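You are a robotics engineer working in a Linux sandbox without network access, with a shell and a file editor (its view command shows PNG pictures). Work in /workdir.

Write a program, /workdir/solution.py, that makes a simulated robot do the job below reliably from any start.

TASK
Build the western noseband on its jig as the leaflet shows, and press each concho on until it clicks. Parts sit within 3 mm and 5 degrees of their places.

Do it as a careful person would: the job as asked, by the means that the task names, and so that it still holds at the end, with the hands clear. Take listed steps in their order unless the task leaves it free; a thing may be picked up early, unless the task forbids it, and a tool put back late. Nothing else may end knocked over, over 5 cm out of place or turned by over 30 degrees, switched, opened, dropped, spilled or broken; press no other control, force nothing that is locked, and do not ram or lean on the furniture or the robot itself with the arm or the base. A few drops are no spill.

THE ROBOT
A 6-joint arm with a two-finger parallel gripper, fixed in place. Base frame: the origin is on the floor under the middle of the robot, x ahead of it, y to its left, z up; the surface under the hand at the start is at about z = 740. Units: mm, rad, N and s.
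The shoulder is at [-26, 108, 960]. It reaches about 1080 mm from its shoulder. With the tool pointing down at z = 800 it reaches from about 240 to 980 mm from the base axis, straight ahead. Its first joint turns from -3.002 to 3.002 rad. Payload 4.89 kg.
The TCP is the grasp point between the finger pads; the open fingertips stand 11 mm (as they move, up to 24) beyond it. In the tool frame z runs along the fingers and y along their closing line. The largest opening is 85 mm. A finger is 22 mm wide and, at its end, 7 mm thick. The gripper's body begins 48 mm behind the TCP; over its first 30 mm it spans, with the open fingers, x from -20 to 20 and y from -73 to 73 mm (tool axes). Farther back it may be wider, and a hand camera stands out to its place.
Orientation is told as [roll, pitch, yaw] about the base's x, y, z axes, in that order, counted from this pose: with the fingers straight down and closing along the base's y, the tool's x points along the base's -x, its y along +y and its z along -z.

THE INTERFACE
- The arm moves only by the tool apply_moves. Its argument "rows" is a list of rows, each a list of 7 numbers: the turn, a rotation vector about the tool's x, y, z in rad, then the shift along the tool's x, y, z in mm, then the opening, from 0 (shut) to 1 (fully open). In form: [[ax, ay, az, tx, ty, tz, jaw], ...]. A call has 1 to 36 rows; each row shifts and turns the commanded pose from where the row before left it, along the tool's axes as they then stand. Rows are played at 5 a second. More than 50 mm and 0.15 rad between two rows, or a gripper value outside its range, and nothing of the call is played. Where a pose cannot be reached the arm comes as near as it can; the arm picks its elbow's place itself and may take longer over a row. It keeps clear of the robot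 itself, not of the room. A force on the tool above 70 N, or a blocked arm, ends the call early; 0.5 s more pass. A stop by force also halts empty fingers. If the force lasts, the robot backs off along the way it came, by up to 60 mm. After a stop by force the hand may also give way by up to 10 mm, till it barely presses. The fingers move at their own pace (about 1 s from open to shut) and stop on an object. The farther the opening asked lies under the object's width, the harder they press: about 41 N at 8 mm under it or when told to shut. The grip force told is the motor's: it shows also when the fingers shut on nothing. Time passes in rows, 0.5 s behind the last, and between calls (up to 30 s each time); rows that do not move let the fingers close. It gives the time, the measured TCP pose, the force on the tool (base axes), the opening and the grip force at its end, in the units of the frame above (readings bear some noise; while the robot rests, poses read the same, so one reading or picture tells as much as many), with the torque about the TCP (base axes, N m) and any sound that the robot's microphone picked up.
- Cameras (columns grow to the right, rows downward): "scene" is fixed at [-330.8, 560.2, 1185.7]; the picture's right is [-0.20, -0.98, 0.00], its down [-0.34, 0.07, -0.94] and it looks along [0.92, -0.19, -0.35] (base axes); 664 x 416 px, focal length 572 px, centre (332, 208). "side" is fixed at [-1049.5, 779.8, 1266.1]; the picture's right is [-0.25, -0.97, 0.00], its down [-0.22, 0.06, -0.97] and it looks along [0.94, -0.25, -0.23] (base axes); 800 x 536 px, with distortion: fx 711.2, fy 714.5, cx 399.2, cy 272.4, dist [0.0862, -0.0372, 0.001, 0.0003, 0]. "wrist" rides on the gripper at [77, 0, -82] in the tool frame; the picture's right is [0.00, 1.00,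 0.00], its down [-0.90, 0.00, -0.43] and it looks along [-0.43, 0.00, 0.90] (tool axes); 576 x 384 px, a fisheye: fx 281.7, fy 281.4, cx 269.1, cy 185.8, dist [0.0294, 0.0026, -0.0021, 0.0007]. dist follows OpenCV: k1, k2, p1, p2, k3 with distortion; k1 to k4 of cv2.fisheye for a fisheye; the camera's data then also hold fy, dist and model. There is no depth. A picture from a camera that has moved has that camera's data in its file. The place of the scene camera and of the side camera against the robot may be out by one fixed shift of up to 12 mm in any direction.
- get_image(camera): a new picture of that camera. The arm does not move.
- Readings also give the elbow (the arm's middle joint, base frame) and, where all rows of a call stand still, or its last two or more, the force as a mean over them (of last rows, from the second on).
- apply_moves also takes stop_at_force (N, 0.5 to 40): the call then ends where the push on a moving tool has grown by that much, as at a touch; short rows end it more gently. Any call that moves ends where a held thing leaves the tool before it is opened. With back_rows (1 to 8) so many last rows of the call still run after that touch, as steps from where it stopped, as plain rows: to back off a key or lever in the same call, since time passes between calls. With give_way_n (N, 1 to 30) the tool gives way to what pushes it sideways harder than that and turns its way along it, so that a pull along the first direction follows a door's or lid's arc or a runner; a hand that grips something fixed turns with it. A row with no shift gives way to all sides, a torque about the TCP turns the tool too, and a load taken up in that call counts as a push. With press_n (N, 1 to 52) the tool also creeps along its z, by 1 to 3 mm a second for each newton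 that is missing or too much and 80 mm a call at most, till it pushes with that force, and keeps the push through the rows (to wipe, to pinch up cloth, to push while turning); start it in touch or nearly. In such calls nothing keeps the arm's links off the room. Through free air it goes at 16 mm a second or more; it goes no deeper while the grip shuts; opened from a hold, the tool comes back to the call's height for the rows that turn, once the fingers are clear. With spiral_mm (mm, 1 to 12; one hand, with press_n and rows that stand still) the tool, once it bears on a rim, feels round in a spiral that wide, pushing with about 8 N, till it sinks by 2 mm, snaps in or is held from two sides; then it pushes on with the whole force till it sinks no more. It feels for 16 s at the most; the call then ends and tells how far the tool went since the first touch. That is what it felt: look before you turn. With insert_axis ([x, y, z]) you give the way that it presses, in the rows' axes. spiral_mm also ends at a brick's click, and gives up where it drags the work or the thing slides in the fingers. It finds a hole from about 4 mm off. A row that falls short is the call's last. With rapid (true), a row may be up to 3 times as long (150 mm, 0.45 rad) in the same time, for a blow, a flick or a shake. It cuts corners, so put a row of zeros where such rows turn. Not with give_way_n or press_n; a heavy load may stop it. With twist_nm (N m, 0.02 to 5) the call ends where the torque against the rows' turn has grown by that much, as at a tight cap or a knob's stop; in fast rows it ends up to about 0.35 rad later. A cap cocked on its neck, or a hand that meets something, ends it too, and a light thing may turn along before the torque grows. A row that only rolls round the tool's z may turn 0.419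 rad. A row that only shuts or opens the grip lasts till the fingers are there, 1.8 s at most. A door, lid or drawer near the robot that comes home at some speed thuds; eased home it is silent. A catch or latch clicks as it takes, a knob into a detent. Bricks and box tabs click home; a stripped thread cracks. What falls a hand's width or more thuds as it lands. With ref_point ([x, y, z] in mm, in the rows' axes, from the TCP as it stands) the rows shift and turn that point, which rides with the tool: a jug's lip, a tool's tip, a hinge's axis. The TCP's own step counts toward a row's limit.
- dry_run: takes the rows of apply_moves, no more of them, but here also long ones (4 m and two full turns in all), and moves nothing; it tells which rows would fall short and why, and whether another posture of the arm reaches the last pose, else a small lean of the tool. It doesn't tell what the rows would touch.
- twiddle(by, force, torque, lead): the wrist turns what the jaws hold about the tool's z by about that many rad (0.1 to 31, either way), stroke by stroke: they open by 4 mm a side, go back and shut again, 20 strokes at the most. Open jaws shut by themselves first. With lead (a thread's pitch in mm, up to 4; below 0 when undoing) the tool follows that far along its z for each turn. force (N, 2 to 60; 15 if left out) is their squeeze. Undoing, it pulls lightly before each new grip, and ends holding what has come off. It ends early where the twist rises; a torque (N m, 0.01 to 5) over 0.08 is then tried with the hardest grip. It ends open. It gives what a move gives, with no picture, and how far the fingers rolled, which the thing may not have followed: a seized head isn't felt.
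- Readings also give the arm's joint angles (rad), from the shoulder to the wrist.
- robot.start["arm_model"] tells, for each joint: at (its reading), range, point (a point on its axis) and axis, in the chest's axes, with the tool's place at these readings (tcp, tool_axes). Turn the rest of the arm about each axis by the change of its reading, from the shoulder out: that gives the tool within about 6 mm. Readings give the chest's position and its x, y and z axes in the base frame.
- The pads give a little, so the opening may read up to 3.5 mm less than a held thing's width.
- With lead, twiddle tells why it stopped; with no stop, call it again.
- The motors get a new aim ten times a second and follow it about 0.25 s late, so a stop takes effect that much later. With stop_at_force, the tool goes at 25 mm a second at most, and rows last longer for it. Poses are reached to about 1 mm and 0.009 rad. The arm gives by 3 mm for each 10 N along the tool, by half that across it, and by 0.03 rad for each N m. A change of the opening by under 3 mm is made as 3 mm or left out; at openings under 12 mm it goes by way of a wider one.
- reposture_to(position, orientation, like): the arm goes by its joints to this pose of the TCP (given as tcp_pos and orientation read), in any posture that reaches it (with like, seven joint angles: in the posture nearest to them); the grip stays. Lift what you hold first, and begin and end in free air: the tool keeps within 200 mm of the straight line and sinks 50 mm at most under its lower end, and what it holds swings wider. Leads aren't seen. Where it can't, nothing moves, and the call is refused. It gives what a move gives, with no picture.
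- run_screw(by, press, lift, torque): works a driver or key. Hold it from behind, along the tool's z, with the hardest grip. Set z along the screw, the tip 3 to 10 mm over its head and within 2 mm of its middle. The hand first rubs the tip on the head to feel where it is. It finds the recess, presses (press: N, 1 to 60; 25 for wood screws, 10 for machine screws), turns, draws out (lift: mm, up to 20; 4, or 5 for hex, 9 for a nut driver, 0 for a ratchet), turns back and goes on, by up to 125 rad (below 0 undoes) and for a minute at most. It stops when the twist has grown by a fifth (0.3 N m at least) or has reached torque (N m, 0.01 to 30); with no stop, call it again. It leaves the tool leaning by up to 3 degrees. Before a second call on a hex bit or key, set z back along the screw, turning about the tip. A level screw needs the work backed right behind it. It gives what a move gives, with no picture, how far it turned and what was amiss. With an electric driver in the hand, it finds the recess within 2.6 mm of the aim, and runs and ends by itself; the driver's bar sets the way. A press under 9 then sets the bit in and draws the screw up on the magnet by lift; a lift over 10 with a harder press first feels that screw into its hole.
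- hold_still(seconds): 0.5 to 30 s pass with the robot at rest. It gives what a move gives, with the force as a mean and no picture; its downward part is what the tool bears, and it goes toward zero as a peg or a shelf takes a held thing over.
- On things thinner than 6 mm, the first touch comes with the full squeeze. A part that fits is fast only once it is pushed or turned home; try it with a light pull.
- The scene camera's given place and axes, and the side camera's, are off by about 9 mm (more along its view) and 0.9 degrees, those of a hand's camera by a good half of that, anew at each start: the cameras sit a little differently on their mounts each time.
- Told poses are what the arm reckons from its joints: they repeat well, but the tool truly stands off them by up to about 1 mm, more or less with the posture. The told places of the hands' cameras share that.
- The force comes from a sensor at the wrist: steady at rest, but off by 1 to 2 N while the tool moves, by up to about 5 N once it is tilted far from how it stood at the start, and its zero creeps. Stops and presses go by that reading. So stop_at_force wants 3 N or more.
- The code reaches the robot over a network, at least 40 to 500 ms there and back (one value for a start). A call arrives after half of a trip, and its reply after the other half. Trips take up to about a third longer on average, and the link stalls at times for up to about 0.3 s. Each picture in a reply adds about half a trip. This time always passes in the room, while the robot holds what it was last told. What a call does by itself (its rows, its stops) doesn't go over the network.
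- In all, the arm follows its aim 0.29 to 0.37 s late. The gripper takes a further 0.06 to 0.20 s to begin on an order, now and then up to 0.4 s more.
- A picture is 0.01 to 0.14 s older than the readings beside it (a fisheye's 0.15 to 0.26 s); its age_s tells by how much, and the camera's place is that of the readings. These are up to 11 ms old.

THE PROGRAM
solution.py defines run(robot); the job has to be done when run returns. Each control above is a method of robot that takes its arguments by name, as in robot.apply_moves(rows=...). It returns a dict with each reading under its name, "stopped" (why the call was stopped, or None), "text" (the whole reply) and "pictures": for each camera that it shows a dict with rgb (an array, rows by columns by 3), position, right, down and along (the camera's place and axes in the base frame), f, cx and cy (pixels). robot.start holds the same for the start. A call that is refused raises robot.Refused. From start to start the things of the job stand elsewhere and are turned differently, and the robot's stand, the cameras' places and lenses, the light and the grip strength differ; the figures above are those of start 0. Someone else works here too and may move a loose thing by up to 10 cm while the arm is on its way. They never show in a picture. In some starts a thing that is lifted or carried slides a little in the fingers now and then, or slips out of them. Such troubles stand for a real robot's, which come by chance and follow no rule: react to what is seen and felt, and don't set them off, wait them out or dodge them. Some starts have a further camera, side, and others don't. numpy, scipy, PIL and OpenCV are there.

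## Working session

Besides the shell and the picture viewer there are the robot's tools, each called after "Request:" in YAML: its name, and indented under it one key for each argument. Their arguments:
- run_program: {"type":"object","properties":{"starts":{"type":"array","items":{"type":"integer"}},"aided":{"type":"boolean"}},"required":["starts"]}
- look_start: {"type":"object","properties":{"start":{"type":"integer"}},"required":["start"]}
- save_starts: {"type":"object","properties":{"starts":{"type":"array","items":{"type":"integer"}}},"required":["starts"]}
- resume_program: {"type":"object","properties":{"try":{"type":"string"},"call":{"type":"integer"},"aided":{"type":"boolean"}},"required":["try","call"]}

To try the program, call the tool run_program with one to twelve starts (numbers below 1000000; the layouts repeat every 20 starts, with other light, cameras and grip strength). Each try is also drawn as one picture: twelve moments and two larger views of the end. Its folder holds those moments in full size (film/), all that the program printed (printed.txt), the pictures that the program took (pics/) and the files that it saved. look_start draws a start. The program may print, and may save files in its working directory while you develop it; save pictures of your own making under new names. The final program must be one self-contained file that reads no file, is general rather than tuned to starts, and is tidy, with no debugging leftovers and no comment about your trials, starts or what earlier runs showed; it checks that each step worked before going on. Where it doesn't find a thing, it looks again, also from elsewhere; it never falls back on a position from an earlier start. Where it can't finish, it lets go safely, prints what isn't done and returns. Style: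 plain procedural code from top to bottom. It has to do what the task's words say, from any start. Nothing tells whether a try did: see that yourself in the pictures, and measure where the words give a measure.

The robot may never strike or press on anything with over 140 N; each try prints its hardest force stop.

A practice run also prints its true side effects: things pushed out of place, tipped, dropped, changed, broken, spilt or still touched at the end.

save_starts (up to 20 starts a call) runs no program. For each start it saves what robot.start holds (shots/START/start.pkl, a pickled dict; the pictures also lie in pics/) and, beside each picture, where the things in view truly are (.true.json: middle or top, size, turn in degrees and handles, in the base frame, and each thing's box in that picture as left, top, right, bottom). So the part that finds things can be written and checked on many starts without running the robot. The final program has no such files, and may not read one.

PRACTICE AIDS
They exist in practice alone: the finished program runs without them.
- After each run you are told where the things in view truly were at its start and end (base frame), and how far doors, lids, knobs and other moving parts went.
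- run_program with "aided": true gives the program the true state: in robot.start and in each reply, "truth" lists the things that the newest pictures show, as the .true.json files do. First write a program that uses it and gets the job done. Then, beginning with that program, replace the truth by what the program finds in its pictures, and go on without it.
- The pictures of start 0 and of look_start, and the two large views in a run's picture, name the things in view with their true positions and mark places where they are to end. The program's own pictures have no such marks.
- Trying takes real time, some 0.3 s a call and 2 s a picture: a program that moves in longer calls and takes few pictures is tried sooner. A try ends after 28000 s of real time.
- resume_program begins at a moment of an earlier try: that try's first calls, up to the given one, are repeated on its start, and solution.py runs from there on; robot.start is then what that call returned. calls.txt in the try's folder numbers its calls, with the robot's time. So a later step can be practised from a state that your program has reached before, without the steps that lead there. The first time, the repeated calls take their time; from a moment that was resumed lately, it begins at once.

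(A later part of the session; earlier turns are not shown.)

```bash
cd /workdir && cat final.sh && ./final.sh && wc solution.py && cmp solution.py v/final_052.py; sed -n 1,400p solution.py
```

```text
#!/bin/bash
# builds the final solution.py from src only, without the dev notes
cd /workdir
cat src/*.py | grep -vE '^\s*(if .*: )?note\(' | python3 -c "import sys; print(sys.stdin.read().rstrip())" > ${1:-solution.py}
python3 -m py_compile ${1:-solution.py} && grep -nE 'note\(|brief\(|mark\(\)' ${1:-solution.py}; echo final built
final built
 1595 10017 77325 solution.py
"""Builds the western noseband on its jig, guided by the hand camera and by touch.

Lengths are in mm and angles in rad. A pose is a pair (position, rotation matrix) in the base frame.
A part's own frame has its origin under its hole, x along the noseband and z up.
"""
from collections import namedtuple
from types import SimpleNamespace

import cv2
import numpy as np
from scipy.interpolate import CubicSpline
from scipy.ndimage import label, map_coordinates
from scipy.optimize import least_squares
from scipy.signal import fftconvolve
from scipy.spatial.transform import Rotation

UP = np.array([0.0, 0.0, 1.0])
BENCH_Z = 740.0
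BOARD, STAND, JIG_HEIGHT = 9.0, 17.5, 20.0
POCKETS = (-112, -60, 0, 60, 112)
POST_LYING, FALLEN = np.radians(109), np.radians(25)
FULL_OPEN = 85.0

# The leaflet's steps: the part, its place along the jig and the height of its underside over the jig's top.
Step = namedtuple("Step", "name along height")
STEPS = [Step(name, along, height) for name, places, height in (
    ("post", POCKETS, -3), ("black strap", [0], 0), ("tan strap", [0], 3),
    ("diamond", [0], 6), ("black rosette", [-60, 60], 6),
    ("dee clip", [-112, 112], 6), ("natural rosette", [0], 9), ("red rosette", [-60, 60], 9),
    ("star concho", [0], 12), ("silver concho", [-60, 60], 12), ("brass concho", [-112, 112], 12),
) for along in places]


class Mishap(Exception):
    """Something went wrong that another attempt may put right."""


class Trouble(Exception):
    """The job cannot go on."""


# ---------------------------------------------------------------- geometry

def turn_z(angle):
    return Rotation.from_euler("z", angle).as_matrix()


def wrap(angle, period=2 * np.pi):
    return (angle + period / 2) % period - period / 2


def yaw_of(rot):
    return np.arctan2(rot[1, 0], rot[0, 0])


def flat(angle):
    return np.array([np.cos(angle), np.sin(angle), 0.0])


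def compose(pose, inner):
    return pose[0] + pose[1] @ inner[0], pose[1] @ inner[1]


def relative(pose, frame):
    return (pose[0] - frame[0]) @ frame[1], frame[1].T @ pose[1]


def shifted(pose, change, axes=np.eye(3)):
    return pose[0] + axes @ change[:3], Rotation.from_rotvec(axes @ change[3:6]).as_matrix() @ pose[1]


def lean_of(rot):
    return np.arccos(np.clip(rot[2, 2], -1, 1))


def lean_way(rot):
    return np.arctan2(rot[1, 2], rot[0, 2])


def swing(direction):
    """The least rotation that takes the vertical to a direction."""
    axis = np.cross(UP, direction)
    angle = np.arccos(np.clip(direction[2], -1, 1))
    return Rotation.from_rotvec(angle * axis / (np.linalg.norm(axis) + 1e-12)).as_matrix()


def tilted(lean, toward):
    return Rotation.from_rotvec(lean * flat(toward + np.pi / 2)).as_matrix()


def twist_of(rot):
    return yaw_of(swing(rot[:, 2]).T @ rot)


def nearest_yaw(yaw, period, wanted):
    return wanted + wrap(yaw - wanted, period) if period else wanted


def apart(one, other):
    return np.linalg.norm(one[:2] - other[:2])


def level_grid(centre, reach, pitch):
    steps = np.arange(-reach, reach, pitch)
    return np.stack(np.broadcast_arrays(centre[0] + steps, centre[1] + steps[:, None], centre[2]), -1)


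# ---------------------------------------------------------------- shapes of the parts

def circle(radius, x=0.0, lobes=0, depth=0.0):
    angle = np.linspace(0, 2 * np.pi, 360, endpoint=False)
    radii = radius - depth * (1 - np.abs(np.cos(lobes * (angle - np.pi / 2) / 2)))
    return np.stack([x + radii * np.cos(angle), radii * np.sin(angle)], 1)


def box(x0, x1, half_width):
    return np.array([[x0, -half_width], [x1, -half_width], [x1, half_width], [x0, half_width]], float)


def star(rays, tip, valley):
    angle = np.pi / 2 + np.arange(2 * rays) * np.pi / rays
    return np.tile([tip, valley], rays)[:, None] * np.stack([np.cos(angle), np.sin(angle)], 1)


def strap(inset):
    half_width = CubicSpline([0, 30, 60, 90, 110, 119], [37.1, 35.2, 29.7, 22.1, 16.8, 15.1], bc_type="clamped")
    x = np.linspace(0, 119, 35)
    corner = np.linspace(np.pi / 2, 0, 8)
    quarter = np.vstack([np.stack([x, half_width(x) - inset * np.hypot(1, half_width(x, 1))], 1),
                         [124.5, 7.1] + (8 - inset) * np.stack([np.cos(corner), np.sin(corner)], 1)])
    half = np.vstack([quarter[::-1], quarter[1:] * [-1, 1]])
    return np.vstack([half, -half])


def rim(outline, z, face=1, wall=1, step=1.5):
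    """Points along a closed outline: place, tangent and the normals of the two faces that meet there."""
    closed = np.vstack([outline, outline[:1]])
    length = np.r_[0, np.cumsum(np.linalg.norm(np.diff(closed, axis=0), axis=1))]
    stations = np.linspace(0, length[-1], max(16, int(length[-1] / step)), endpoint=False) + step / 2
    at = lambda s: np.stack([np.interp(s % length[-1], length, closed[:, k]) for k in (0, 1)] + [z + 0 * s], 1)
    tangent = at(stations + 0.3) - at(stations - 0.3)
    tangent /= np.linalg.norm(tangent, axis=1, keepdims=True)
    return np.stack([at(stations), tangent, 0 * tangent + face * UP, wall * np.cross(tangent, UP)], 1)


def leather(outline, step):
    """Only the silhouette of a piece of leather shows, as its top and its cut edge have one colour."""
    top, bottom = rim(outline, 3, step=step), rim(outline, 0, face=-1, step=step)
    top[:, 2] = top[:, 3] = 0.35 * UP - top[:, 3]
    return [top, bottom]


def marks(z, *outlines, step=1.0):
    return [rim(outline, z, wall=0, step=step) for outline in outlines]


def part(colour, outline, height, edges, width, period, across=np.pi / 2, grip_x=0.0):
    """period: turn after which it looks the same; across, width, grip_x: the line along which it is gripped."""
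    return SimpleNamespace(colour=colour, outline=outline, size=np.linalg.norm(outline, axis=1).max(), height=height,
                           edges=np.vstack(edges), width=width, period=period, across=across, grip_x=grip_x)


def strap_part(colour, inset, stitches=()):
    holes = [circle(3, x) for x in POCKETS]
    edges = leather(strap(inset), 2) + marks(3, *holes) + marks(3, *map(strap, stitches), step=4)
    return part(colour, strap(inset), 3, edges, 74.2 - 2 * inset, np.pi)


def rosette(colour, radius):
    outline = circle(radius, lobes=18, depth=radius / 10.5)
    edges = leather(outline, 0.8) + marks(3, circle(3), step=0.6)
    return part(colour, outline, 3, edges, 2 * radius, np.pi / 9, across=None)


def concho(colour, radius, face, pattern, period):
    edges = [rim(circle(radius), 5.5), rim(circle(radius), 0, face=-1), rim(circle(2.6), 0, face=-1, wall=0, step=0.3)]
    edges += marks(8, circle(face), pattern, step=0.8)
    return part(colour, circle(radius), 8, edges, 2 * radius, period, across=None)


RHOMBUS = np.array([[34.9, 0], [0, 28.7], [-34.9, 0], [0, -28.7]])
DEE_BLOCK = box(-13.5, 22.5, 11.5)
DEE_RING = np.vstack([[[21, -14.3]], circle(14.3, 28)[np.r_[270:360:10, 0:91:10]], [[21, 14.3]]])
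DEE_GAP = np.vstack([[[23, -11.3]], circle(11.3, 28)[np.r_[270:360:10, 0:91:10]], [[23, 11.3]]])
DEE_BOW = np.vstack([DEE_RING, DEE_GAP[::-1]])
DEE_MIDDLE = np.array([30.0, 0.0, 0.0])
JIG_TOP = box(-143.3, 143.3, 50.3)
JIG_MARGIN = np.vstack([JIG_TOP, JIG_TOP[:1], strap(-2), strap(-2)[:1]])
PARTS = {
    "jig": part("white", JIG_MARGIN, 0, marks(0, JIG_TOP, step=2), 104, np.pi),
    "post": part("brass", circle(8), 3, [rim(circle(8), 3.2, step=0.8), rim(circle(8), 0.6, face=-1, step=0.8)],
                 5, 0, across=None),
    "black strap": strap_part("black", 0),
    "tan strap": strap_part("tan", 1.5, stitches=(4.4, 5.8)),
    "diamond": part("teal", RHOMBUS, 3, leather(RHOMBUS, 1) + marks(3, circle(3), step=0.6), 44.3, np.pi,
                    across=np.arctan2(34.9, 28.7)),
    "black rosette": rosette("black", 21),
    "red rosette": rosette("red", 17),
    "natural rosette": rosette("wood", 20),
    "dee clip": part("grey", np.vstack([DEE_BLOCK[:2], DEE_BOW, DEE_BLOCK[2:]]), 6,
                     [rim(box(-13.1, 22.1, 11.1), 6, step=1), rim(DEE_BLOCK, 0, face=-1, step=1)]
                     + marks(6, circle(3), step=0.6) + marks(3, DEE_BOW),
                     23, 2 * np.pi, grip_x=2.0),
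    "star concho": concho("grey", 15.7, 13.1, star(5, 12.9, 5.4), 2 * np.pi / 5),
    "silver concho": concho("grey", 12.2, 9.7, star(12, 9.5, 6.7), np.pi / 6),
    "brass concho": concho("brass", 9.3, 6.9, circle(4.7), 0),
}
EMPTY_JIG = np.vstack(marks(0, JIG_TOP, step=4) + marks(0, *[circle(8.25, x) for x in POCKETS], step=2))


def lathe(*profile):
    return np.vstack([np.c_[circle(radius)[::20], np.full(18, z)] for radius, z in profile])


FLANGE, SHANK = lathe((8, 0), (8, 3)), lathe((2.5, 3), (2.5, 17), (1.2, 20))


def solids_of(name):
    """The convex pieces of a post or a concho, and the height of its middle."""
    radius = PARTS[name].size
    return ((FLANGE, SHANK), 6) if name == "post" else ([lathe((radius, 0), (radius, 5.5), (radius - 2.5, 8))], 4)


def body_of(name, pose):
    """Points on the edges of a part at a pose."""
    return pose[0] + (np.vstack([FLANGE, SHANK]) if name == "post" else PARTS[name].edges[:, 0]) @ pose[1].T


def post_edges(viewpoint):
    """The flange's rims and the shank's silhouette, as seen from a point in the post's frame."""
    sight = (viewpoint - 10 * UP) / np.linalg.norm(viewpoint - 10 * UP)
    side = np.cross(UP, sight) / (np.hypot(*sight[:2]) + 1e-9)
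    top = np.cross(sight, side)
    shank = [[way * 2.4 * side + z * UP, UP, sight, sight] for z in np.arange(3.5, 18, 0.6) for way in (1, -1)]
    tip = [[19 * UP + 1.6 * (np.cos(a) * side + np.sin(a) * top), np.cos(a) * top - np.sin(a) * side, sight, sight]
           for a in np.linspace(0.2, np.pi - 0.2, 10)]
    return np.vstack([PARTS["post"].edges, shank, tip])


def edges_of(name):
    return post_edges if name == "post" else PARTS[name].edges


# ---------------------------------------------------------------- the arm

HAND_DOWN = np.diag([-1.0, 1.0, -1.0])
arm = SimpleNamespace()


def pointing(yaw, pitch=0.0):
    """The tool's axes when it faces along yaw, its camera behind it. Pitch swings the fingers toward the camera."""
    return Rotation.from_euler("yz", [pitch, yaw]).as_matrix() @ HAND_DOWN


def heading(position):
    return np.arctan2(position[1] - arm.pivot[1], position[0] - arm.pivot[0])


def attitude(position, rot):
    """The tool's lean, as two angles in its own level axes, and its yaw within the range of the wrist."""
    yaw = nearest_yaw(twist_of(rot @ HAND_DOWN), 2 * np.pi, heading(position) - 0.2)
    return np.r_[Rotation.from_matrix(turn_z(-yaw) @ rot @ HAND_DOWN).as_rotvec()[:2], yaw]


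def measured():
    rot = Rotation.from_euler("xyz", arm.reading["orientation"]).as_matrix() @ HAND_DOWN
    return np.array(arm.reading["tcp_pos"], float) + arm.bias, rot


def rows_to(position, rot, step):
    start, end = attitude(arm.position, arm.rot), attitude(position, rot)
    count = int(np.ceil(max(np.linalg.norm(position - arm.position) / step, np.linalg.norm(end - start) / 0.13, 1)))
    rows, before = [], arm.rot
    for *lean, yaw in np.linspace(start, end, count + 1)[1:]:
        after = turn_z(yaw) @ Rotation.from_rotvec([*lean, 0]).as_matrix() @ HAND_DOWN
        turn, shift = Rotation.from_matrix(before.T @ after).as_rotvec(), (position - arm.position) / count @ before
        rows.append(np.r_[turn, shift, arm.opening / FULL_OPEN].tolist())
        before = after
    return rows


def move(position=None, rot=None, opening=None, step=40.0, rest=0, touch=None):
    """Moves in a straight line; what is left out stays as it is. Tells whether a touch of that force ended the move."""
    start = arm.position
    position, rot = start if position is None else position, arm.rot if rot is None else rot
    arm.opening = arm.opening if opening is None else min(opening, FULL_OPEN)
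    rows = rows_to(position, rot, step) + rest * [[0.0] * 6 + [arm.opening / FULL_OPEN]]
    for first in range(0, len(rows), 36):
        arm.reading = arm.robot.apply_moves(rows=rows[first:first + 36], **({"stop_at_force": touch} if touch else {}))
        arm.clicked |= any(sound in arm.reading["text"] for sound in ("snap", "click"))
        if arm.reading["stopped"]:
            break
    stopped = arm.reading["stopped"] or ""
    arm.position, arm.rot = position, rot
    if touch and "force" in stopped:
        way = (position - start) / np.linalg.norm(position - start)
        arm.position = start + way * (way @ (measured()[0] - start))
    elif stopped:
        arm.position, arm.rot = measured()
    if arm.load and ("left the tool" in stopped or arm.reading["gripper_width"] < arm.least_width):
        arm.load, arm.lost = [], arm.position
        raise Mishap("the part slipped out of the fingers")
    if "left the tool" in stopped:
        return move(position, rot, opening, step, rest, touch)
    if stopped and not touch:
        raise Mishap("the arm was stopped: " + stopped)
    return bool(stopped)


def feel_down(position, step, force, slack):
    """Sinks toward a place until something is felt. A touch more than slack above it is tried again, a little harder.

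    Returns how far above the place the tool stays, or None if it felt nothing.
    """
    for push in (force, force + 2):
        if not move(position, step=step, rest=1, touch=push):
            return None
        short = measured()[0][2] - position[2]
        if short < slack:
            break
    return short


def settle(position, tolerance=0.4, tries=3):
    """Nudges the tool until it reads the wanted place."""
    for _ in range(tries):
        miss = position - measured()[0]
        if np.linalg.norm(miss * [1, 1, 0.5]) < tolerance:
            return
        arm.position = position - 0.8 * miss
        move(position, rest=1)


def reachable(position, rot):
    return "fall short" not in arm.robot.dry_run(rows=rows_to(position, rot, 100.0))["text"]


def look():
    """A picture from the hand camera. Its pose also shows whether the arm fell short of where it was sent."""
    data = arm.robot.get_image(camera="wrist")["pictures"]["wrist"]
    pic = read_picture(data, arm.reading["gripper_width"], arm.load)
    position, rot = tool_pose(pic)
    arm.bias = arm.bias + 0.3 * (position - measured()[0])
    shift, turn = position - arm.position, Rotation.from_matrix(rot @ arm.rot.T)
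    share = 1.0 if np.linalg.norm(shift) > 4.5 or turn.magnitude() > 0.018 else 0.15
    arm.position, arm.rot = shifted((arm.position, arm.rot), share * np.r_[shift, turn.as_rotvec()])
    return pic


def wake(robot):
    arm.robot, arm.reading, arm.bias = robot, robot.start, np.zeros(3)
    arm.pivot = np.array(robot.start["arm_model"]["point"][0][:2])
    arm.position, arm.rot = measured()
    arm.opening, arm.load, arm.lost, arm.clicked = FULL_OPEN, [], None, False
    eye.error, eye.cast = np.zeros(6), None


# ---------------------------------------------------------------- the hand camera

# Log ratios of red and of blue to green, after white balance.
SWATCHES = [("bench", -0.22, -0.09), ("bench", -0.32, -0.10), ("wood", 0.13, -0.25), ("wood", 0.19, -0.38),
            ("wood", 0.24, -0.28), ("wood", 0.32, -0.38), ("tan", 0.65, -0.56), ("tan", 0.50, -0.40),
            ("red", 1.10, -0.10), ("red", 0.55, -0.03), ("teal", -0.90, 0.03), ("grey", -0.01, 0.03),
            ("grey", 0.08, 0.0), ("brass", 0.19, -0.66), ("brass", 0.30, -1.10), ("brass", 0.02, -0.45)]

MOUNT = np.array([77.0, 0.0, -82.0]), Rotation.from_euler("zy", [90, -25.5], degrees=True).as_matrix()
eye = SimpleNamespace()


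def finger_reach(opening):
    """How far the fingertips stand beyond the TCP."""
    return np.sqrt(57.15 ** 2 - (opening / 2 - 6) ** 2) - 33.15


def read_picture(data, opening, load=()):
    axes = Rotation.from_matrix(np.stack([data["right"], data["down"], data["along"]], 1)).as_matrix()
    rgb = data["rgb"].astype(np.float32)
    soft = cv2.GaussianBlur(rgb, (0, 0), 0.8)
    red, green, blue = cv2.split(soft)
    contrast = cv2.merge([soft.mean(2), 1.5 * (red - green), blue - green])
    contrast /= 0.5 + cv2.GaussianBlur(soft.mean(2), (0, 0), 6)[..., None] / 200
    return SimpleNamespace(told=(np.array(data["position"], float), axes), opening=opening, load=load,
                           rgb=soft, contrast=contrast, colours=None,
                           focal=np.array([data["f"], data.get("fy", data["f"])]),
                           centre=np.array([data["cx"], data["cy"]]), dist=np.array(data["dist"], float))


def camera_pose(pic, error=None):
    error = eye.error if error is None else error
    position, axes = pic.told
    return position + axes @ error[:3], axes @ Rotation.from_rotvec(error[3:]).as_matrix()


def tool_pose(pic):
    rot = pic.told[1] @ MOUNT[1].T
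    return pic.told[0] - rot @ MOUNT[0], rot


def project(pic, points, error=None):
    position, axes = camera_pose(pic, error)
```

```bash
cd /workdir && sed -n 400,900p solution.py
```

```text
    position, axes = camera_pose(pic, error)
    local = (points - position) @ axes
    radius = np.hypot(local[..., 0], local[..., 1]) + 1e-9
    angle = np.arctan2(radius, local[..., 2])
    bent = angle * np.polyval([*pic.dist[::-1], 1], np.minimum(angle, 1.4) ** 2)
    return pic.centre + pic.focal * local[..., :2] * (bent / radius)[..., None]


def clear_view(pic, past_load=True):
    """Mask of the pixels that the hand, and what it holds, leave free."""
    mask = np.zeros(pic.rgb.shape[:2], np.uint8)
    cv2.circle(mask, tuple(pic.centre.astype(int).tolist()), int(1.05 * pic.focal[0]), 1, -1)
    position, rot = tool_pose(pic)
    tip, pad = finger_reach(pic.opening), pic.opening / 2
    finger = [(12.5, pad - 0.7, pad + 9, tip + 0.7), (12.5, pad - 0.7, pad + 18, tip - 38)]
    knuckle = [(20, pad + 1, pad + 40, tip - 33), (20, 2, 75, -56), (38, 0, 75, -66)]
    hand = [position + np.array([[sx * x, sy * y, z] for x, *ys, z in solid for y in ys for sx in (1, -1)]) @ rot.T
            for solid in (finger, knuckle) for sy in (1, -1)]
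    for points in hand + [position + load @ rot.T for load in pic.load if past_load]:
        points = np.vstack([points, (points[:, None] + points[None]).reshape(-1, 3) / 2])
        cv2.fillConvexPoly(mask, cv2.convexHull(project(pic, points).round().astype(np.int32)), 0)
    mask[:2] = mask[-2:] = mask[:, :2] = mask[:, -2:] = 0
    return mask


def chroma(rgb):
    logs = np.log(rgb + 3)
    return logs[..., [0, 2]] - logs[..., 1:2], logs.mean(-1)


def balance_white(pics, centre):
    """The bench, the largest green area round centre, tells the colour cast of the light."""
    grid = level_grid(centre, 330, 6.0)
    rgb = np.vstack([sample(pic.rgb, project(pic, grid))[steepness(pic, grid) > 0.6] for pic in pics])
    ratios = chroma(rgb[rgb[:, 1] > 40])[0]
    green = np.median(ratios[ratios[:, 0] <= np.percentile(ratios[:, 0], 25)], 0)
    for _ in range(4):
        green = np.median(ratios[np.linalg.norm(ratios - green, axis=1) < 0.08], 0)
    eye.cast = green - SWATCHES[0][1:]


def colour_map(pic, colour):
    """Which pixels of a picture show a colour."""
    if pic.colours is None:
        ratios, level = chroma(pic.rgb)
        nearest = np.argmin([((ratios - eye.cast - swatch[1:]) ** 2).sum(-1) for swatch in SWATCHES], 0)
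        masks = {name: np.isin(nearest, [k for k, swatch in enumerate(SWATCHES) if swatch[0] == name])
                 for name in {swatch[0] for swatch in SWATCHES}}
        glare = masks["grey"] & (pic.rgb[..., 0] > 215) & (ratios[..., 1] < min(eye.cast[1], 0) / 2 - 0.11)
        masks["wood"], masks["grey"] = masks["wood"] | glare, masks["grey"] & ~glare
        free = clear_view(pic) > 0
        level -= np.median(np.r_[level[masks["bench"] & free] + 0.75, level[masks["wood"] & free] + 0.4, 5.0])
        pic.colours = dict(masks, white=masks["grey"] & (level > -0.55), black=masks["grey"] & (level < -0.95),
                           ground=masks["bench"] | masks["wood"])
    return pic.colours[colour].astype(np.float32)


def sample(image, pixels):
    return cv2.remap(image, pixels.astype(np.float32), None, cv2.INTER_LINEAR)


def steepness(pic, grid):
    """The sine of the angle at which a picture looks down on each spot, or zero where it does not show it."""
    sight = camera_pose(pic)[0] - grid
    return sight[..., 2] / np.linalg.norm(sight, axis=-1) * sample(clear_view(pic), project(pic, grid))


def plan_view(pics, colours, grid):
    """Maps of colours on a level grid, each spot from the picture that sees it most steeply, and of what was seen."""
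    best, maps = np.full(grid.shape[:2], 0.45), np.zeros((len(colours) + 1, *grid.shape[:2]), np.float32)
    for pic in pics:
        pixels, steep = project(pic, grid), steepness(pic, grid)
        layers = [sample(colour_map(pic, colour), pixels) for colour in colours] + [np.ones_like(maps[0])]
        maps, best = np.where(steep > best, layers, maps), np.maximum(best, steep)
    return maps


def peaks(scores, grid, centre, reach, gap):
    """Indices of the best spots within reach of centre, at least a gap apart, the best first."""
    scores = np.where(np.abs(grid - centre).max(-1) > reach, 0, scores)
    found = []
    while scores.max() > 0.25 and len(found) < 16:
        found.append(np.unravel_index(scores.argmax(), scores.shape))
        scores[np.linalg.norm(grid - grid[found[-1]], axis=-1) < gap] = 0
    return found


def stencil(outline, yaw, pitch, half):
    """The corners of a turned outline in a small picture of it, in sixteenths of a cell."""
    return (16 * (half + outline @ turn_z(yaw)[:2, :2].T / pitch)).astype(np.int32)


def share_under(image, kernel):
    return cv2.filter2D(image, -1, (kernel / abs(kernel).sum()).astype(np.float32), borderType=cv2.BORDER_CONSTANT)


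def colour_fit(shape, pics, grid, bodies, surround):
    """How well each turn of a part's body shows in its own colour, with something else all round it."""
    own, ground, seen = plan_view(pics, (shape.colour, "ground"), grid)
    outer, scores = ground if surround == "ground" else seen - own, []
    for body in bodies:
        hull = cv2.fillConvexPoly(0 * body, cv2.convexHull(cv2.findNonZero(body)), 255)
        gap = cv2.distanceTransform(255 - hull, cv2.DIST_L2, 5)
        inside, around = (share_under(image, kernel) / np.maximum(share_under(seen, kernel), 0.8)
                          for image, kernel in ((own, body), (outer, (gap > 1.5) & (gap < 4.5))))
        scores.append(inside * around)
    return scores


def edge_fit(shape, pics, grid, bodies):
    """How well each turn of a part's body shows by the run of its edges, whatever it lies on."""
    def grain(image):
        down, right = np.gradient(image, axis=(0, 1))
        return ((right + 1j * down) ** 2).sum(-1)

    patterns = [grain(cv2.GaussianBlur(body / 255, (0, 0), 0.7)[..., None]) for body in bodies]
    scores = np.zeros((len(bodies), *grid.shape[:2]))
    for pic in pics:
        pixels = project(pic, grid)
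        edge = grain(sample(pic.contrast, pixels)) * (steepness(pic, grid) > 0.6)
        edge, own = edge / (abs(edge) + 4), sample(colour_map(pic, shape.colour), pixels)
        for score, body, pattern in zip(scores, bodies, patterns):
            fit = fftconvolve(edge, pattern[::-1, ::-1].conj() / abs(pattern).sum(), "same").real
            np.maximum(score, fit * share_under(own, body), out=score)
    return scores


def spot(name, pics, centre, reach, surround="ground"):
    """Rough poses of a kind of part with its top at the height of centre, as (score, pose), the best first.

    surround tells what it lies on: "ground" (the bench or a board), any "other" colour, or "anything" at all.
    """
    shape = PARTS[name]
    by_edge = surround == "anything" or shape.colour == "wood"
    pitch = max(1.5, shape.size / 35) if by_edge else max(1.0, shape.size / 35, min(reach / 200, shape.size / 6))
    grid, half = level_grid(centre, reach + shape.size, pitch), int(shape.size / pitch) + 7
    yaws = [0.0] if shape.across is None else np.arange(0, shape.period, max(7 / shape.size, 0.06))
    outline = circle(0.96 * shape.size) if by_edge and "rosette" in name else shape.outline
    bodies = [cv2.fillPoly(np.zeros((2 * half + 1,) * 2, np.uint8), [stencil(outline, yaw, pitch, half)], 255, shift=4)
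              for yaw in yaws]
    scores = edge_fit(shape, pics, grid, bodies) if by_edge else colour_fit(shape, pics, grid, bodies, surround)
    best, which = np.max(scores, 0), np.argmax(scores, 0)
    return [(best[index], (grid[index] - shape.height * UP, turn_z(yaws[which[index]])))
            for index in peaks(best, grid, centre, reach, shape.size + 8)]


def triangulate(pics, points):
    """Where the lines of sight meet that run from each picture's camera through its point."""
    normal, pull = np.zeros((3, 3)), np.zeros(3)
    for pic, point in zip(pics, points):
        sight = point - camera_pose(pic)[0]
        across = np.eye(3) - np.outer(sight, sight) / (sight @ sight)
        normal, pull = normal + across, pull + across @ point
    return np.linalg.solve(normal, pull)


def spot_tumbled(name, pics, near):
    """Rough poses of a post or a concho near a pose, whether it stands, leans or lies, the best first."""
    solids, middle = solids_of(name)
    centre = near[0] + middle * near[1][:, 2]
    grid = np.vstack([level_grid(centre + z * UP, 17, 1.0) for z in range(-16, 26)])
    leans = ((0, 1), (0.4, 6), (0.75, 12)) + (((1.3, 14), (1.9, 18)) if name == "post" else ((np.pi / 2, 18),))
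    rots = [tilted(lean, toward) for lean, count in leans for toward in np.arange(count) * 2 * np.pi / count]
    scores = np.zeros((len(rots), *grid.shape[:2]))
    for pic in pics:
        focus = project(pic, centre)
        crop = lambda image: cv2.getRectSubPix(image, (281, 281), tuple(focus.tolist()))
        shine = np.maximum(colour_map(pic, PARTS[name].colour), 0.5 * colour_map(pic, "white"))
        shine, pixels = crop(shine * clear_view(pic)), project(pic, grid) - focus + 140
        for score, rot in zip(scores, rots):
            body = np.zeros((91, 91), np.uint8)
            for solid in solids:
                corners = project(pic, centre + (solid - middle * UP) @ rot.T) - focus + 45
                cv2.fillConvexPoly(body, cv2.convexHull((16 * corners).astype(np.int32)), 1, shift=4)
            ring = cv2.dilate(body, np.ones((11, 11))) - body
            score += sample(cv2.filter2D(shine, -1, body / body.sum() - ring / ring.sum()), pixels)
    scores = scores.reshape(len(rots), -1)
    sides = [np.eye(3)] if name == "post" else [np.eye(3), tilted(np.pi, 0)]
    return [(grid.reshape(-1, 3)[scores[k].argmax()] - middle * (rots[k] @ side)[:, 2], rots[k] @ side)
            for k in dict.fromkeys([*np.argsort(-scores.max(1))[:3], 0]) if k == 0 or scores[k].max() > 0.25 * len(pics)
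            for side in sides]


def colour_share(pic, name, pose):
    """How much of a part's top face, where it would be seen, has the part's colour."""
    shape = PARTS[name]
    points = np.c_[np.vstack([0.5 * shape.outline, 0.8 * shape.outline]), np.full(2 * len(shape.outline), shape.height)]
    points = np.vstack([points, SHANK * [0.3, 0.3, 0.8]]) if name == "post" else points
    pixels = project(pic, pose[0] + points @ pose[1].T)[None]
    shown = sample(clear_view(pic, False), pixels)
    return (shown * sample(colour_map(pic, shape.colour), pixels)).sum() / max(shown.sum(), 1)


def edges_in(pic, edges, pose, error=None):
    """Where a model's edges fall in a picture: pixels, normals there, and which edges face the camera."""
    position, rot = pose
    viewpoint = (camera_pose(pic, error)[0] - position) @ rot
    if callable(edges):
        edges = edges(viewpoint)
    sight = viewpoint - edges[:, 0]
    sight /= np.linalg.norm(sight, axis=1, keepdims=True)
    facing = np.maximum((sight * edges[:, 2]).sum(1), (sight * edges[:, 3]).sum(1)) > 0.15
    pixels, ahead = project(pic, position + np.stack([edges[:, 0], edges[:, 0] + 0.1 * edges[:, 1]]) @ rot.T, error)
    along = (ahead - pixels) / (np.linalg.norm(ahead - pixels, axis=1, keepdims=True) + 1e-9)
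    return pixels, along[:, ::-1] * [1, -1], facing


def edge_candidates(pic, pixels, normals, span):
    """The strongest colour edges across each model point: their offsets in pixels and strengths from 0 to 1."""
    offsets = np.arange(-span, span + 0.1, 0.5)
    at = (pixels[:, None] + normals[:, None] * offsets[:, None]).astype(np.float32)
    profile = cv2.remap(pic.contrast, at, None, cv2.INTER_CUBIC, borderMode=cv2.BORDER_REPLICATE)
    slope = np.linalg.norm(profile[:, 2:] - profile[:, :-2], axis=-1)
    left, middle, right = slope[:, :-2], slope[:, 1:-1], slope[:, 2:]
    crests = np.where((middle > left) & (middle >= right), middle, 0)
    places = offsets[2:-2] + 0.25 * (right - left) / np.maximum(2 * middle - left - right, 1e-6)
    order = np.argsort(-crests, 1)[:, :5]
    crests = np.take_along_axis(crests, order, 1)
    return np.take_along_axis(places, order, 1), crests ** 2 / (crests ** 2 + 5.0 ** 2)


def match_edges(pics, masks, outline_at, spread):
    """Finds the parameters, within about their spread of zero, that lay a model's edges on those in the pictures.

    outline_at(pic, parameters) gives what edges_in gives. Returns the parameters and, for each
    picture, the share of the model's edges that were found.
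    """
    free = np.diag(spread)[:, np.asarray(spread) > 0]
    state = np.zeros(free.shape[1])
    for wide in (True, False, False):
        slopes, offsets, strengths, owner = [], [], [], []
        for k, (pic, mask) in enumerate(zip(pics, masks)):
            pixels, normals, shown = outline_at(pic, free @ state)
            shown &= map_coordinates(mask, pixels.T[::-1], order=0) > 0
            if not shown.any():
                continue
            moved = [outline_at(pic, free @ (state + step))[0] - pixels for step in 0.01 * np.eye(len(state))]
            slopes.append(np.einsum("kij,ij->ik", moved, normals)[shown] / 0.01)
            span = np.clip(2.2 * np.linalg.norm(slopes[-1], axis=1).max(), 5, 40) if wide else 4
            offset, strength = edge_candidates(pic, pixels[shown], normals[shown], span)
            offsets.append(offset), strengths.append(strength), owner.append(np.full(len(offset), k))
        if not slopes:
            return free @ state, np.zeros(len(pics))
        slopes, offsets, strengths, owner = map(np.concatenate, (slopes, offsets, strengths, owner))

        def agree(trials, blur):
            misses = offsets - (trials @ slopes.T)[..., None]
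            weights = strengths * np.exp(-0.5 * (misses / blur) ** 2)
            choice = weights.argmax(-1)[..., None]
            return np.take_along_axis(weights, choice, -1)[..., 0], np.take_along_axis(misses, choice, -1)[..., 0]

        trials, blurs = np.zeros((1, len(state))), [1.0, 0.8, 0.7]
        if wide:
            coarse = max(1.5, 0.4 * np.linalg.norm(slopes, axis=1).mean())
            trials = np.vstack([trials, 0.8 * np.random.default_rng(0).normal(size=(300, len(state)))])
            trials = trials[np.r_[0, np.argsort(-agree(trials, coarse)[0].sum(1))[:15]]]
            blurs = np.geomspace(coarse, 0.8, 10)
        for blur in blurs:
            weights, misses = agree(trials, blur)
            normal = np.einsum("ti,ij,ik->tjk", weights, slopes, slopes, optimize=True) + 4 * np.eye(len(state))
            pull = (weights * misses) @ slopes - 4 * (state + trials)
            trials = trials + np.linalg.solve(normal, pull[..., None])[..., 0]
        weights = agree(trials, 0.8)[0]
        best = (weights.sum(1) - 2 * ((state + trials) ** 2).sum(1)).argmax()
        state = state + trials[best]
    found, sought = np.bincount(owner, weights[best], len(pics)), np.bincount(owner, minlength=len(pics))
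    return free @ state, found / np.maximum(sought, 30)


def fit_pose(pics, edges, pose, spread, axes=np.eye(3), past_load=True):
    """Refines a pose; spread tells how far it may be off along and about the given axes."""
    outline_at = lambda pic, change: edges_in(pic, edges, shifted(pose, change, axes))
    change, support = match_edges(pics, [clear_view(pic, past_load) for pic in pics], outline_at, spread)
    return shifted(pose, change, axes), support


# ---------------------------------------------------------------- finding the jig and the parts

WORK_CENTRE, WORK_REACH = (560.0, 420.0), 520.0
# The yaw, counted from straight away from the base, at which the wrist stays high when the hand lies low.
LOW_YAW = -1.8
# The share of a part's edges that has to show: more where other things look like it, less where its edges are faint.
LEAST_SUPPORT = {"black rosette": 0.55, "red rosette": 0.55, "star concho": 0.48, "silver concho": 0.48,
                 "dee clip": 0.46, "natural rosette": 0.33}
# The place along the jig that the tool points at, the tool's turn and pitch in degrees, and its distance.
CALIBRATION_VIEWS = ((0, 0, 0, 150), (0, -90, 0, 130), (0, -90, 20, 70), (0, 0, -20, 80), (0, 0, 25, 70),
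                     (-110, 0, 0, 70), (110, 0, 0, 70), (0, 90, 0, 80), (0, 90, 0, 140))
job = SimpleNamespace()


def travel(position, rot=None, opening=None, rest=2):
    """Rises clear of everything on the bench, then goes to a place."""
    if arm.position[2] < job.bench + 66:
        move(np.r_[arm.position[:2], job.bench + 70], step=20)
    move(position, rot, opening, rest=rest)


def look_at(point, yaw, height, opening=None):
    """A picture with the tool at a height over the bench, as nearly above a point as the arm reaches."""
    excess = max(0, apart(point, arm.pivot) - 930 + height / 4)
    travel(np.r_[point[:2], job.bench + height] - excess * flat(heading(point)), pointing(yaw), opening)
    return look()


def sweep(turn=0.0):
    """Pictures of the whole work area from well above it."""
    return [look_at(np.r_[arm.pivot, 0] + radius * flat(bearing), bearing, 200)
            for radius, bearings in ((560, (72, 50, 28, 6)), (780, (8, 26, 44, 62)))
            for bearing in np.radians(bearings) + turn]


def spot_jig(pics):
    found = spot("jig", pics, np.r_[WORK_CENTRE, job.bench + JIG_HEIGHT], WORK_REACH)
    return found[0][1] if found and found[0][0] > 0.55 else None


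def calibrate(rough):
    """Finds how the hand camera really sits from several views of the jig. Returns the jig's pose, or None."""
    views = []
    for along, turn, pitch, distance in CALIBRATION_VIEWS:
        rot = pointing(heading(rough[0]) + np.radians(turn), np.radians(pitch))
        move(rough[0] + along * rough[1][:, 0] - distance * rot[:, 2], rot, rest=2)
        pic = look()
        seen, support = fit_pose([pic], EMPTY_JIG, rough, [9, 9, 8, 0.015, 0.015, 0.04])
        if support[0] < 0.5:
            return None
        pixels, normals, shown = edges_in(pic, EMPTY_JIG, seen)
        shown &= sample(clear_view(pic), pixels[None])[0] > 0
        views.append((pic, EMPTY_JIG[shown, 0], pixels[shown], normals[shown]))
    jig_at = lambda guess: shifted(rough, np.r_[guess[:3], 0, 0, guess[3]])

    def misses(guess):
        position, rot = jig_at(guess)
        return np.concatenate([((project(pic, position + points @ rot.T, guess[4:]) - pixels) * normals).sum(1)
                               for pic, points, pixels, normals in views])

    guess = least_squares(misses, np.r_[0, 0, 0, 0, eye.error], x_scale="jac", loss="soft_l1").x
    pics = [view[0] for view in views]
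    outline_at = lambda pic, change: edges_in(pic, EMPTY_JIG, jig_at(guess + change), (guess + change)[4:])
    change, support = match_edges(pics, [clear_view(pic) for pic in pics], outline_at,
                                  [1.5, 1.5, 1.5, 0.005, 1.5, 1.5, 1.5, 0.008, 0.008, 0.008])
    if support.min() < 0.6:
        return None
    eye.error = (guess + change)[4:]
    return jig_at(guess + change)


def find_front():
    """Turns the jig's frame so that its y axis points away from the side with the label. Tells whether it could."""
    position, rot = job.jig
    rot = rot if rot[:, 1] @ flat(heading(position)) > 0 else rot @ turn_z(np.pi)
    pic = look_at(position - 70 * rot[:, 1], yaw_of(rot) + np.pi / 2, 85)
    if not jig_is_still(pic):
        return False
    along, down = np.meshgrid(np.arange(-120, 121, 1), np.arange(-13, -6))
    level = sample(pic.rgb.mean(2), project(pic, position + np.stack([along, 0 * along - 52, down], -1) @ rot.T))
    lettering = np.abs(level[:, 3:] - level[:, :-3]).mean(0)
    contrast = lettering[abs(along[0, 3:]) < 35].mean() / lettering[abs(along[0, 3:]) > 60].mean()
    job.jig = position, rot if contrast > 2 else rot @ turn_z(np.pi)
    return True


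def over_jig(points, margin=0.0):
    """Which points lie above or below the jig's top, widened by a margin."""
    return (abs((points - job.jig[0]) @ job.jig[1])[..., :2] < JIG_TOP[2] + margin).all(-1)


def map_areas():
    """Marks where the hand may come low, clear of the leaflet; the bench's inner part; and the bare ground."""
    grid = level_grid(np.r_[WORK_CENTRE, job.bench], WORK_REACH + 100, 5.0)
    bench, ground, white, _ = plan_view(job.pics, ("bench", "ground", "white"), grid)
    distance_to = lambda mask: 5 * cv2.distanceTransform(np.uint8(~mask), cv2.DIST_L2, 5)
    hull = lambda cells: cv2.fillConvexPoly(0 * bench, cv2.convexHull(np.int32(cells)[:, ::-1]), 1) > 0
    green = np.argwhere(cv2.blur(bench, (7, 7)) > 0.8)
    with_robot = hull(np.vstack([green, (arm.pivot - grid[0, 0, :2])[::-1] / 5]))
    patches = label(cv2.blur(white * hull(green) * ~over_jig(grid, 15), (11, 11)) > 0.3)[0]
    leaflet = np.argwhere(patches == 1 + np.bincount(patches.ravel(), minlength=2)[1:].argmax())
    free = (distance_to(hull(green)) < 20) & (distance_to(~with_robot) > 25)
    job.free_area = grid[over_jig(grid, 5) | (free & (distance_to(hull(leaflet)) > 10) if len(leaflet) else free)]
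    depth = distance_to(~hull(green))
    job.inland = grid[depth >= min(100, depth.max())]
    job.bare_area = grid[cv2.blur(np.maximum(ground, over_jig(grid, 15)), (5, 5)) * ~over_jig(grid) > 0.9]


def nearest_in(area, position):
    return area[np.linalg.norm((area - position)[:, :2], axis=1).argmin()]


def lies_in(area, position):
    return apart(nearest_in(area, position), position) < 5


def was_bare(position):
    """Whether no part lay at a place at first, so that only a fallen one can lie there."""
    return lies_in(job.bare_area, position) and not is_emptied(position)


def is_emptied(position):
    return any(apart(position, origin) < 18 for origin in job.emptied)


def without_jig(pics):
    """Copies of pictures in which the jig's top counts as ground, so that a grey part beside it stands out."""
    outline = np.linspace(JIG_TOP, np.roll(JIG_TOP, 1, 0), 6).reshape(-1, 2) * [1.01, 1.03]
    copies = []
    for pic in pics:
        corners = project(pic, job.jig[0] + outline @ job.jig[1][:, :2].T).round().astype(np.int32)
        top = cv2.fillConvexPoly(0 * clear_view(pic), cv2.convexHull(corners), 1) > 0
        colours = {colour: np.where(top, colour == "ground", colour_map(pic, colour))
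                   for colour in ("ground", "grey", "white")}
        copies.append(SimpleNamespace(**dict(vars(pic), colours=colours)))
    return copies


def survey():
    """Looks over the bench, calibrates the camera and finds the jig."""
    for turn in (0.0, 0.1, -0.1, 0.0):
        job.pics, job.leads = sweep(turn), {}
        balance_white(job.pics, np.r_[WORK_CENTRE, job.bench])
        rough = spot_jig(job.pics)
        job.jig = rough and calibrate(rough)
        if job.jig:
            job.bench = job.jig[0][2] - JIG_HEIGHT
            if find_front():
                map_areas()
                return
    raise Trouble("the jig was not found")


def jig_is_still(pic):
    """Tells whether the jig shows where it is known to stand, and follows it if it has only been nudged."""
    jig, support = fit_pose([pic], PARTS["jig"].edges, job.jig, [1.5, 1.5, 0, 0, 0, 0.008])
    shift, turn = relative(jig, job.jig)
    if support[0] < 0.55 or abs(shift[0]) > 3.6 or abs(shift[1]) + 112 * abs(yaw_of(turn)) > 2.0:
        return False
    job.jig = compose(job.jig, (0.25 * np.clip(shift, -1.2, 1.2), turn_z(0.25 * yaw_of(turn))))
    return True


def find_jig_again():
    for turn in (None, 0.0, 0.1):
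        across = nearest_yaw(yaw_of(job.jig[1]) + np.pi / 2, np.pi, heading(job.jig[0]))
        pics = sweep(turn) if turn is not None else [look_at(job.jig[0] + shift * flat(across), across, 200, FULL_OPEN)
                                                     for shift in (-50, 50)]
        rough = spot_jig(pics)
        if rough:
            rough = rough[0], turn_z(nearest_yaw(yaw_of(rough[1]), np.pi, yaw_of(job.jig[1])))
            pics = [look_at(rough[0] + shift * rough[1][:, 0], across, 130) for shift in (-70, 70)]
            jig, support = fit_pose(pics, PARTS["jig"].edges, rough, [4, 4, 0, 0, 0, 0.04])
            if support.min() > 0.55:
                job.jig = jig
                return
    raise Trouble("the jig was moved and not found again")


def seat_of(step):
    outward = np.pi if step.name == "dee clip" and step.along < 0 else 0
    return compose(job.jig, (np.array([step.along, 0.0, step.height]), turn_z(outward)))


def is_built_in(name, position, within):
    """Whether what shows at a place is a fitted part of like colour, away from the seat that is being filled."""
    alike = [step for step in job.done if PARTS[step.name].colour == PARTS[name].colour and "strap" not in step.name]
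    rings = [compose(seat_of(step), (DEE_MIDDLE, np.eye(3)))[0] for step in alike if step.name == "dee clip"]
    return (any(apart(seat_of(step)[0], position) < within for step in alike if step.along != job.step.along)
            or any(apart(ring, position) < 17 for ring in rings))


def candidates(name, pics, centre, reach, on_ground, fallen):
    """The loose parts of a kind that seem to show in pictures taken from well above, as (score, rough pose).

    For a part that may have fallen, what shows on ground that was bare at first is likelier than an empty stand.
    """
    shape = PARTS[name]
    centre = np.r_[centre[:2], job.bench + (BOARD if name == "post" else STAND) + shape.height]
    masked = without_jig(pics) if shape.colour == "grey" else pics
    found = spot(name, masked, centre, reach)
    if shape.colour != "wood":
        found += [hit for pic in masked if shape.across is None for hit in spot(name, [pic], centre, reach)]
        found += [hit for surround in ("other", "anything") if not on_ground
                  for hit in spot(name, pics, centre + 8 * UP, reach, surround)]
        found = [(score * (1.7 if fallen and was_bare(pose[0]) else 1), pose) for score, pose in found]
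    kept, within = [], 9 if job.strictness == 1 else 0
    for score, pose in sorted(found, key=lambda hit: -hit[0]):
        is_new = all(apart(pose[0], other[0]) > shape.size + 8 for _, other in kept)
        if is_new and lies_in(job.free_area, pose[0]) and not is_built_in(name, pose[0], within):
            kept.append((score, pose))
    return [hit for hit in kept[:12] if hit[0] > 0.45 * min(1, kept[0][0])]


def guesses(name, pics, rough, surround="other"):
    """Poses from which to start fitting a part that should lie level near a rough pose."""
    shape = PARTS[name]
    poses, top = [rough], rough[0] + shape.height * UP
    for _ in range(2):
        hits = [hit for pic in pics for hit in spot(name, [pic], top, 22, surround)[:1]]
        if len(hits) < len(pics):
            break
        top = triangulate(pics, [pose[0] + shape.height * UP for _, pose in hits])
        poses[1:] = [(top - shape.height * UP, max(hits, key=lambda hit: hit[0])[1][1] if shape.across else rough[1])]
    return poses
```

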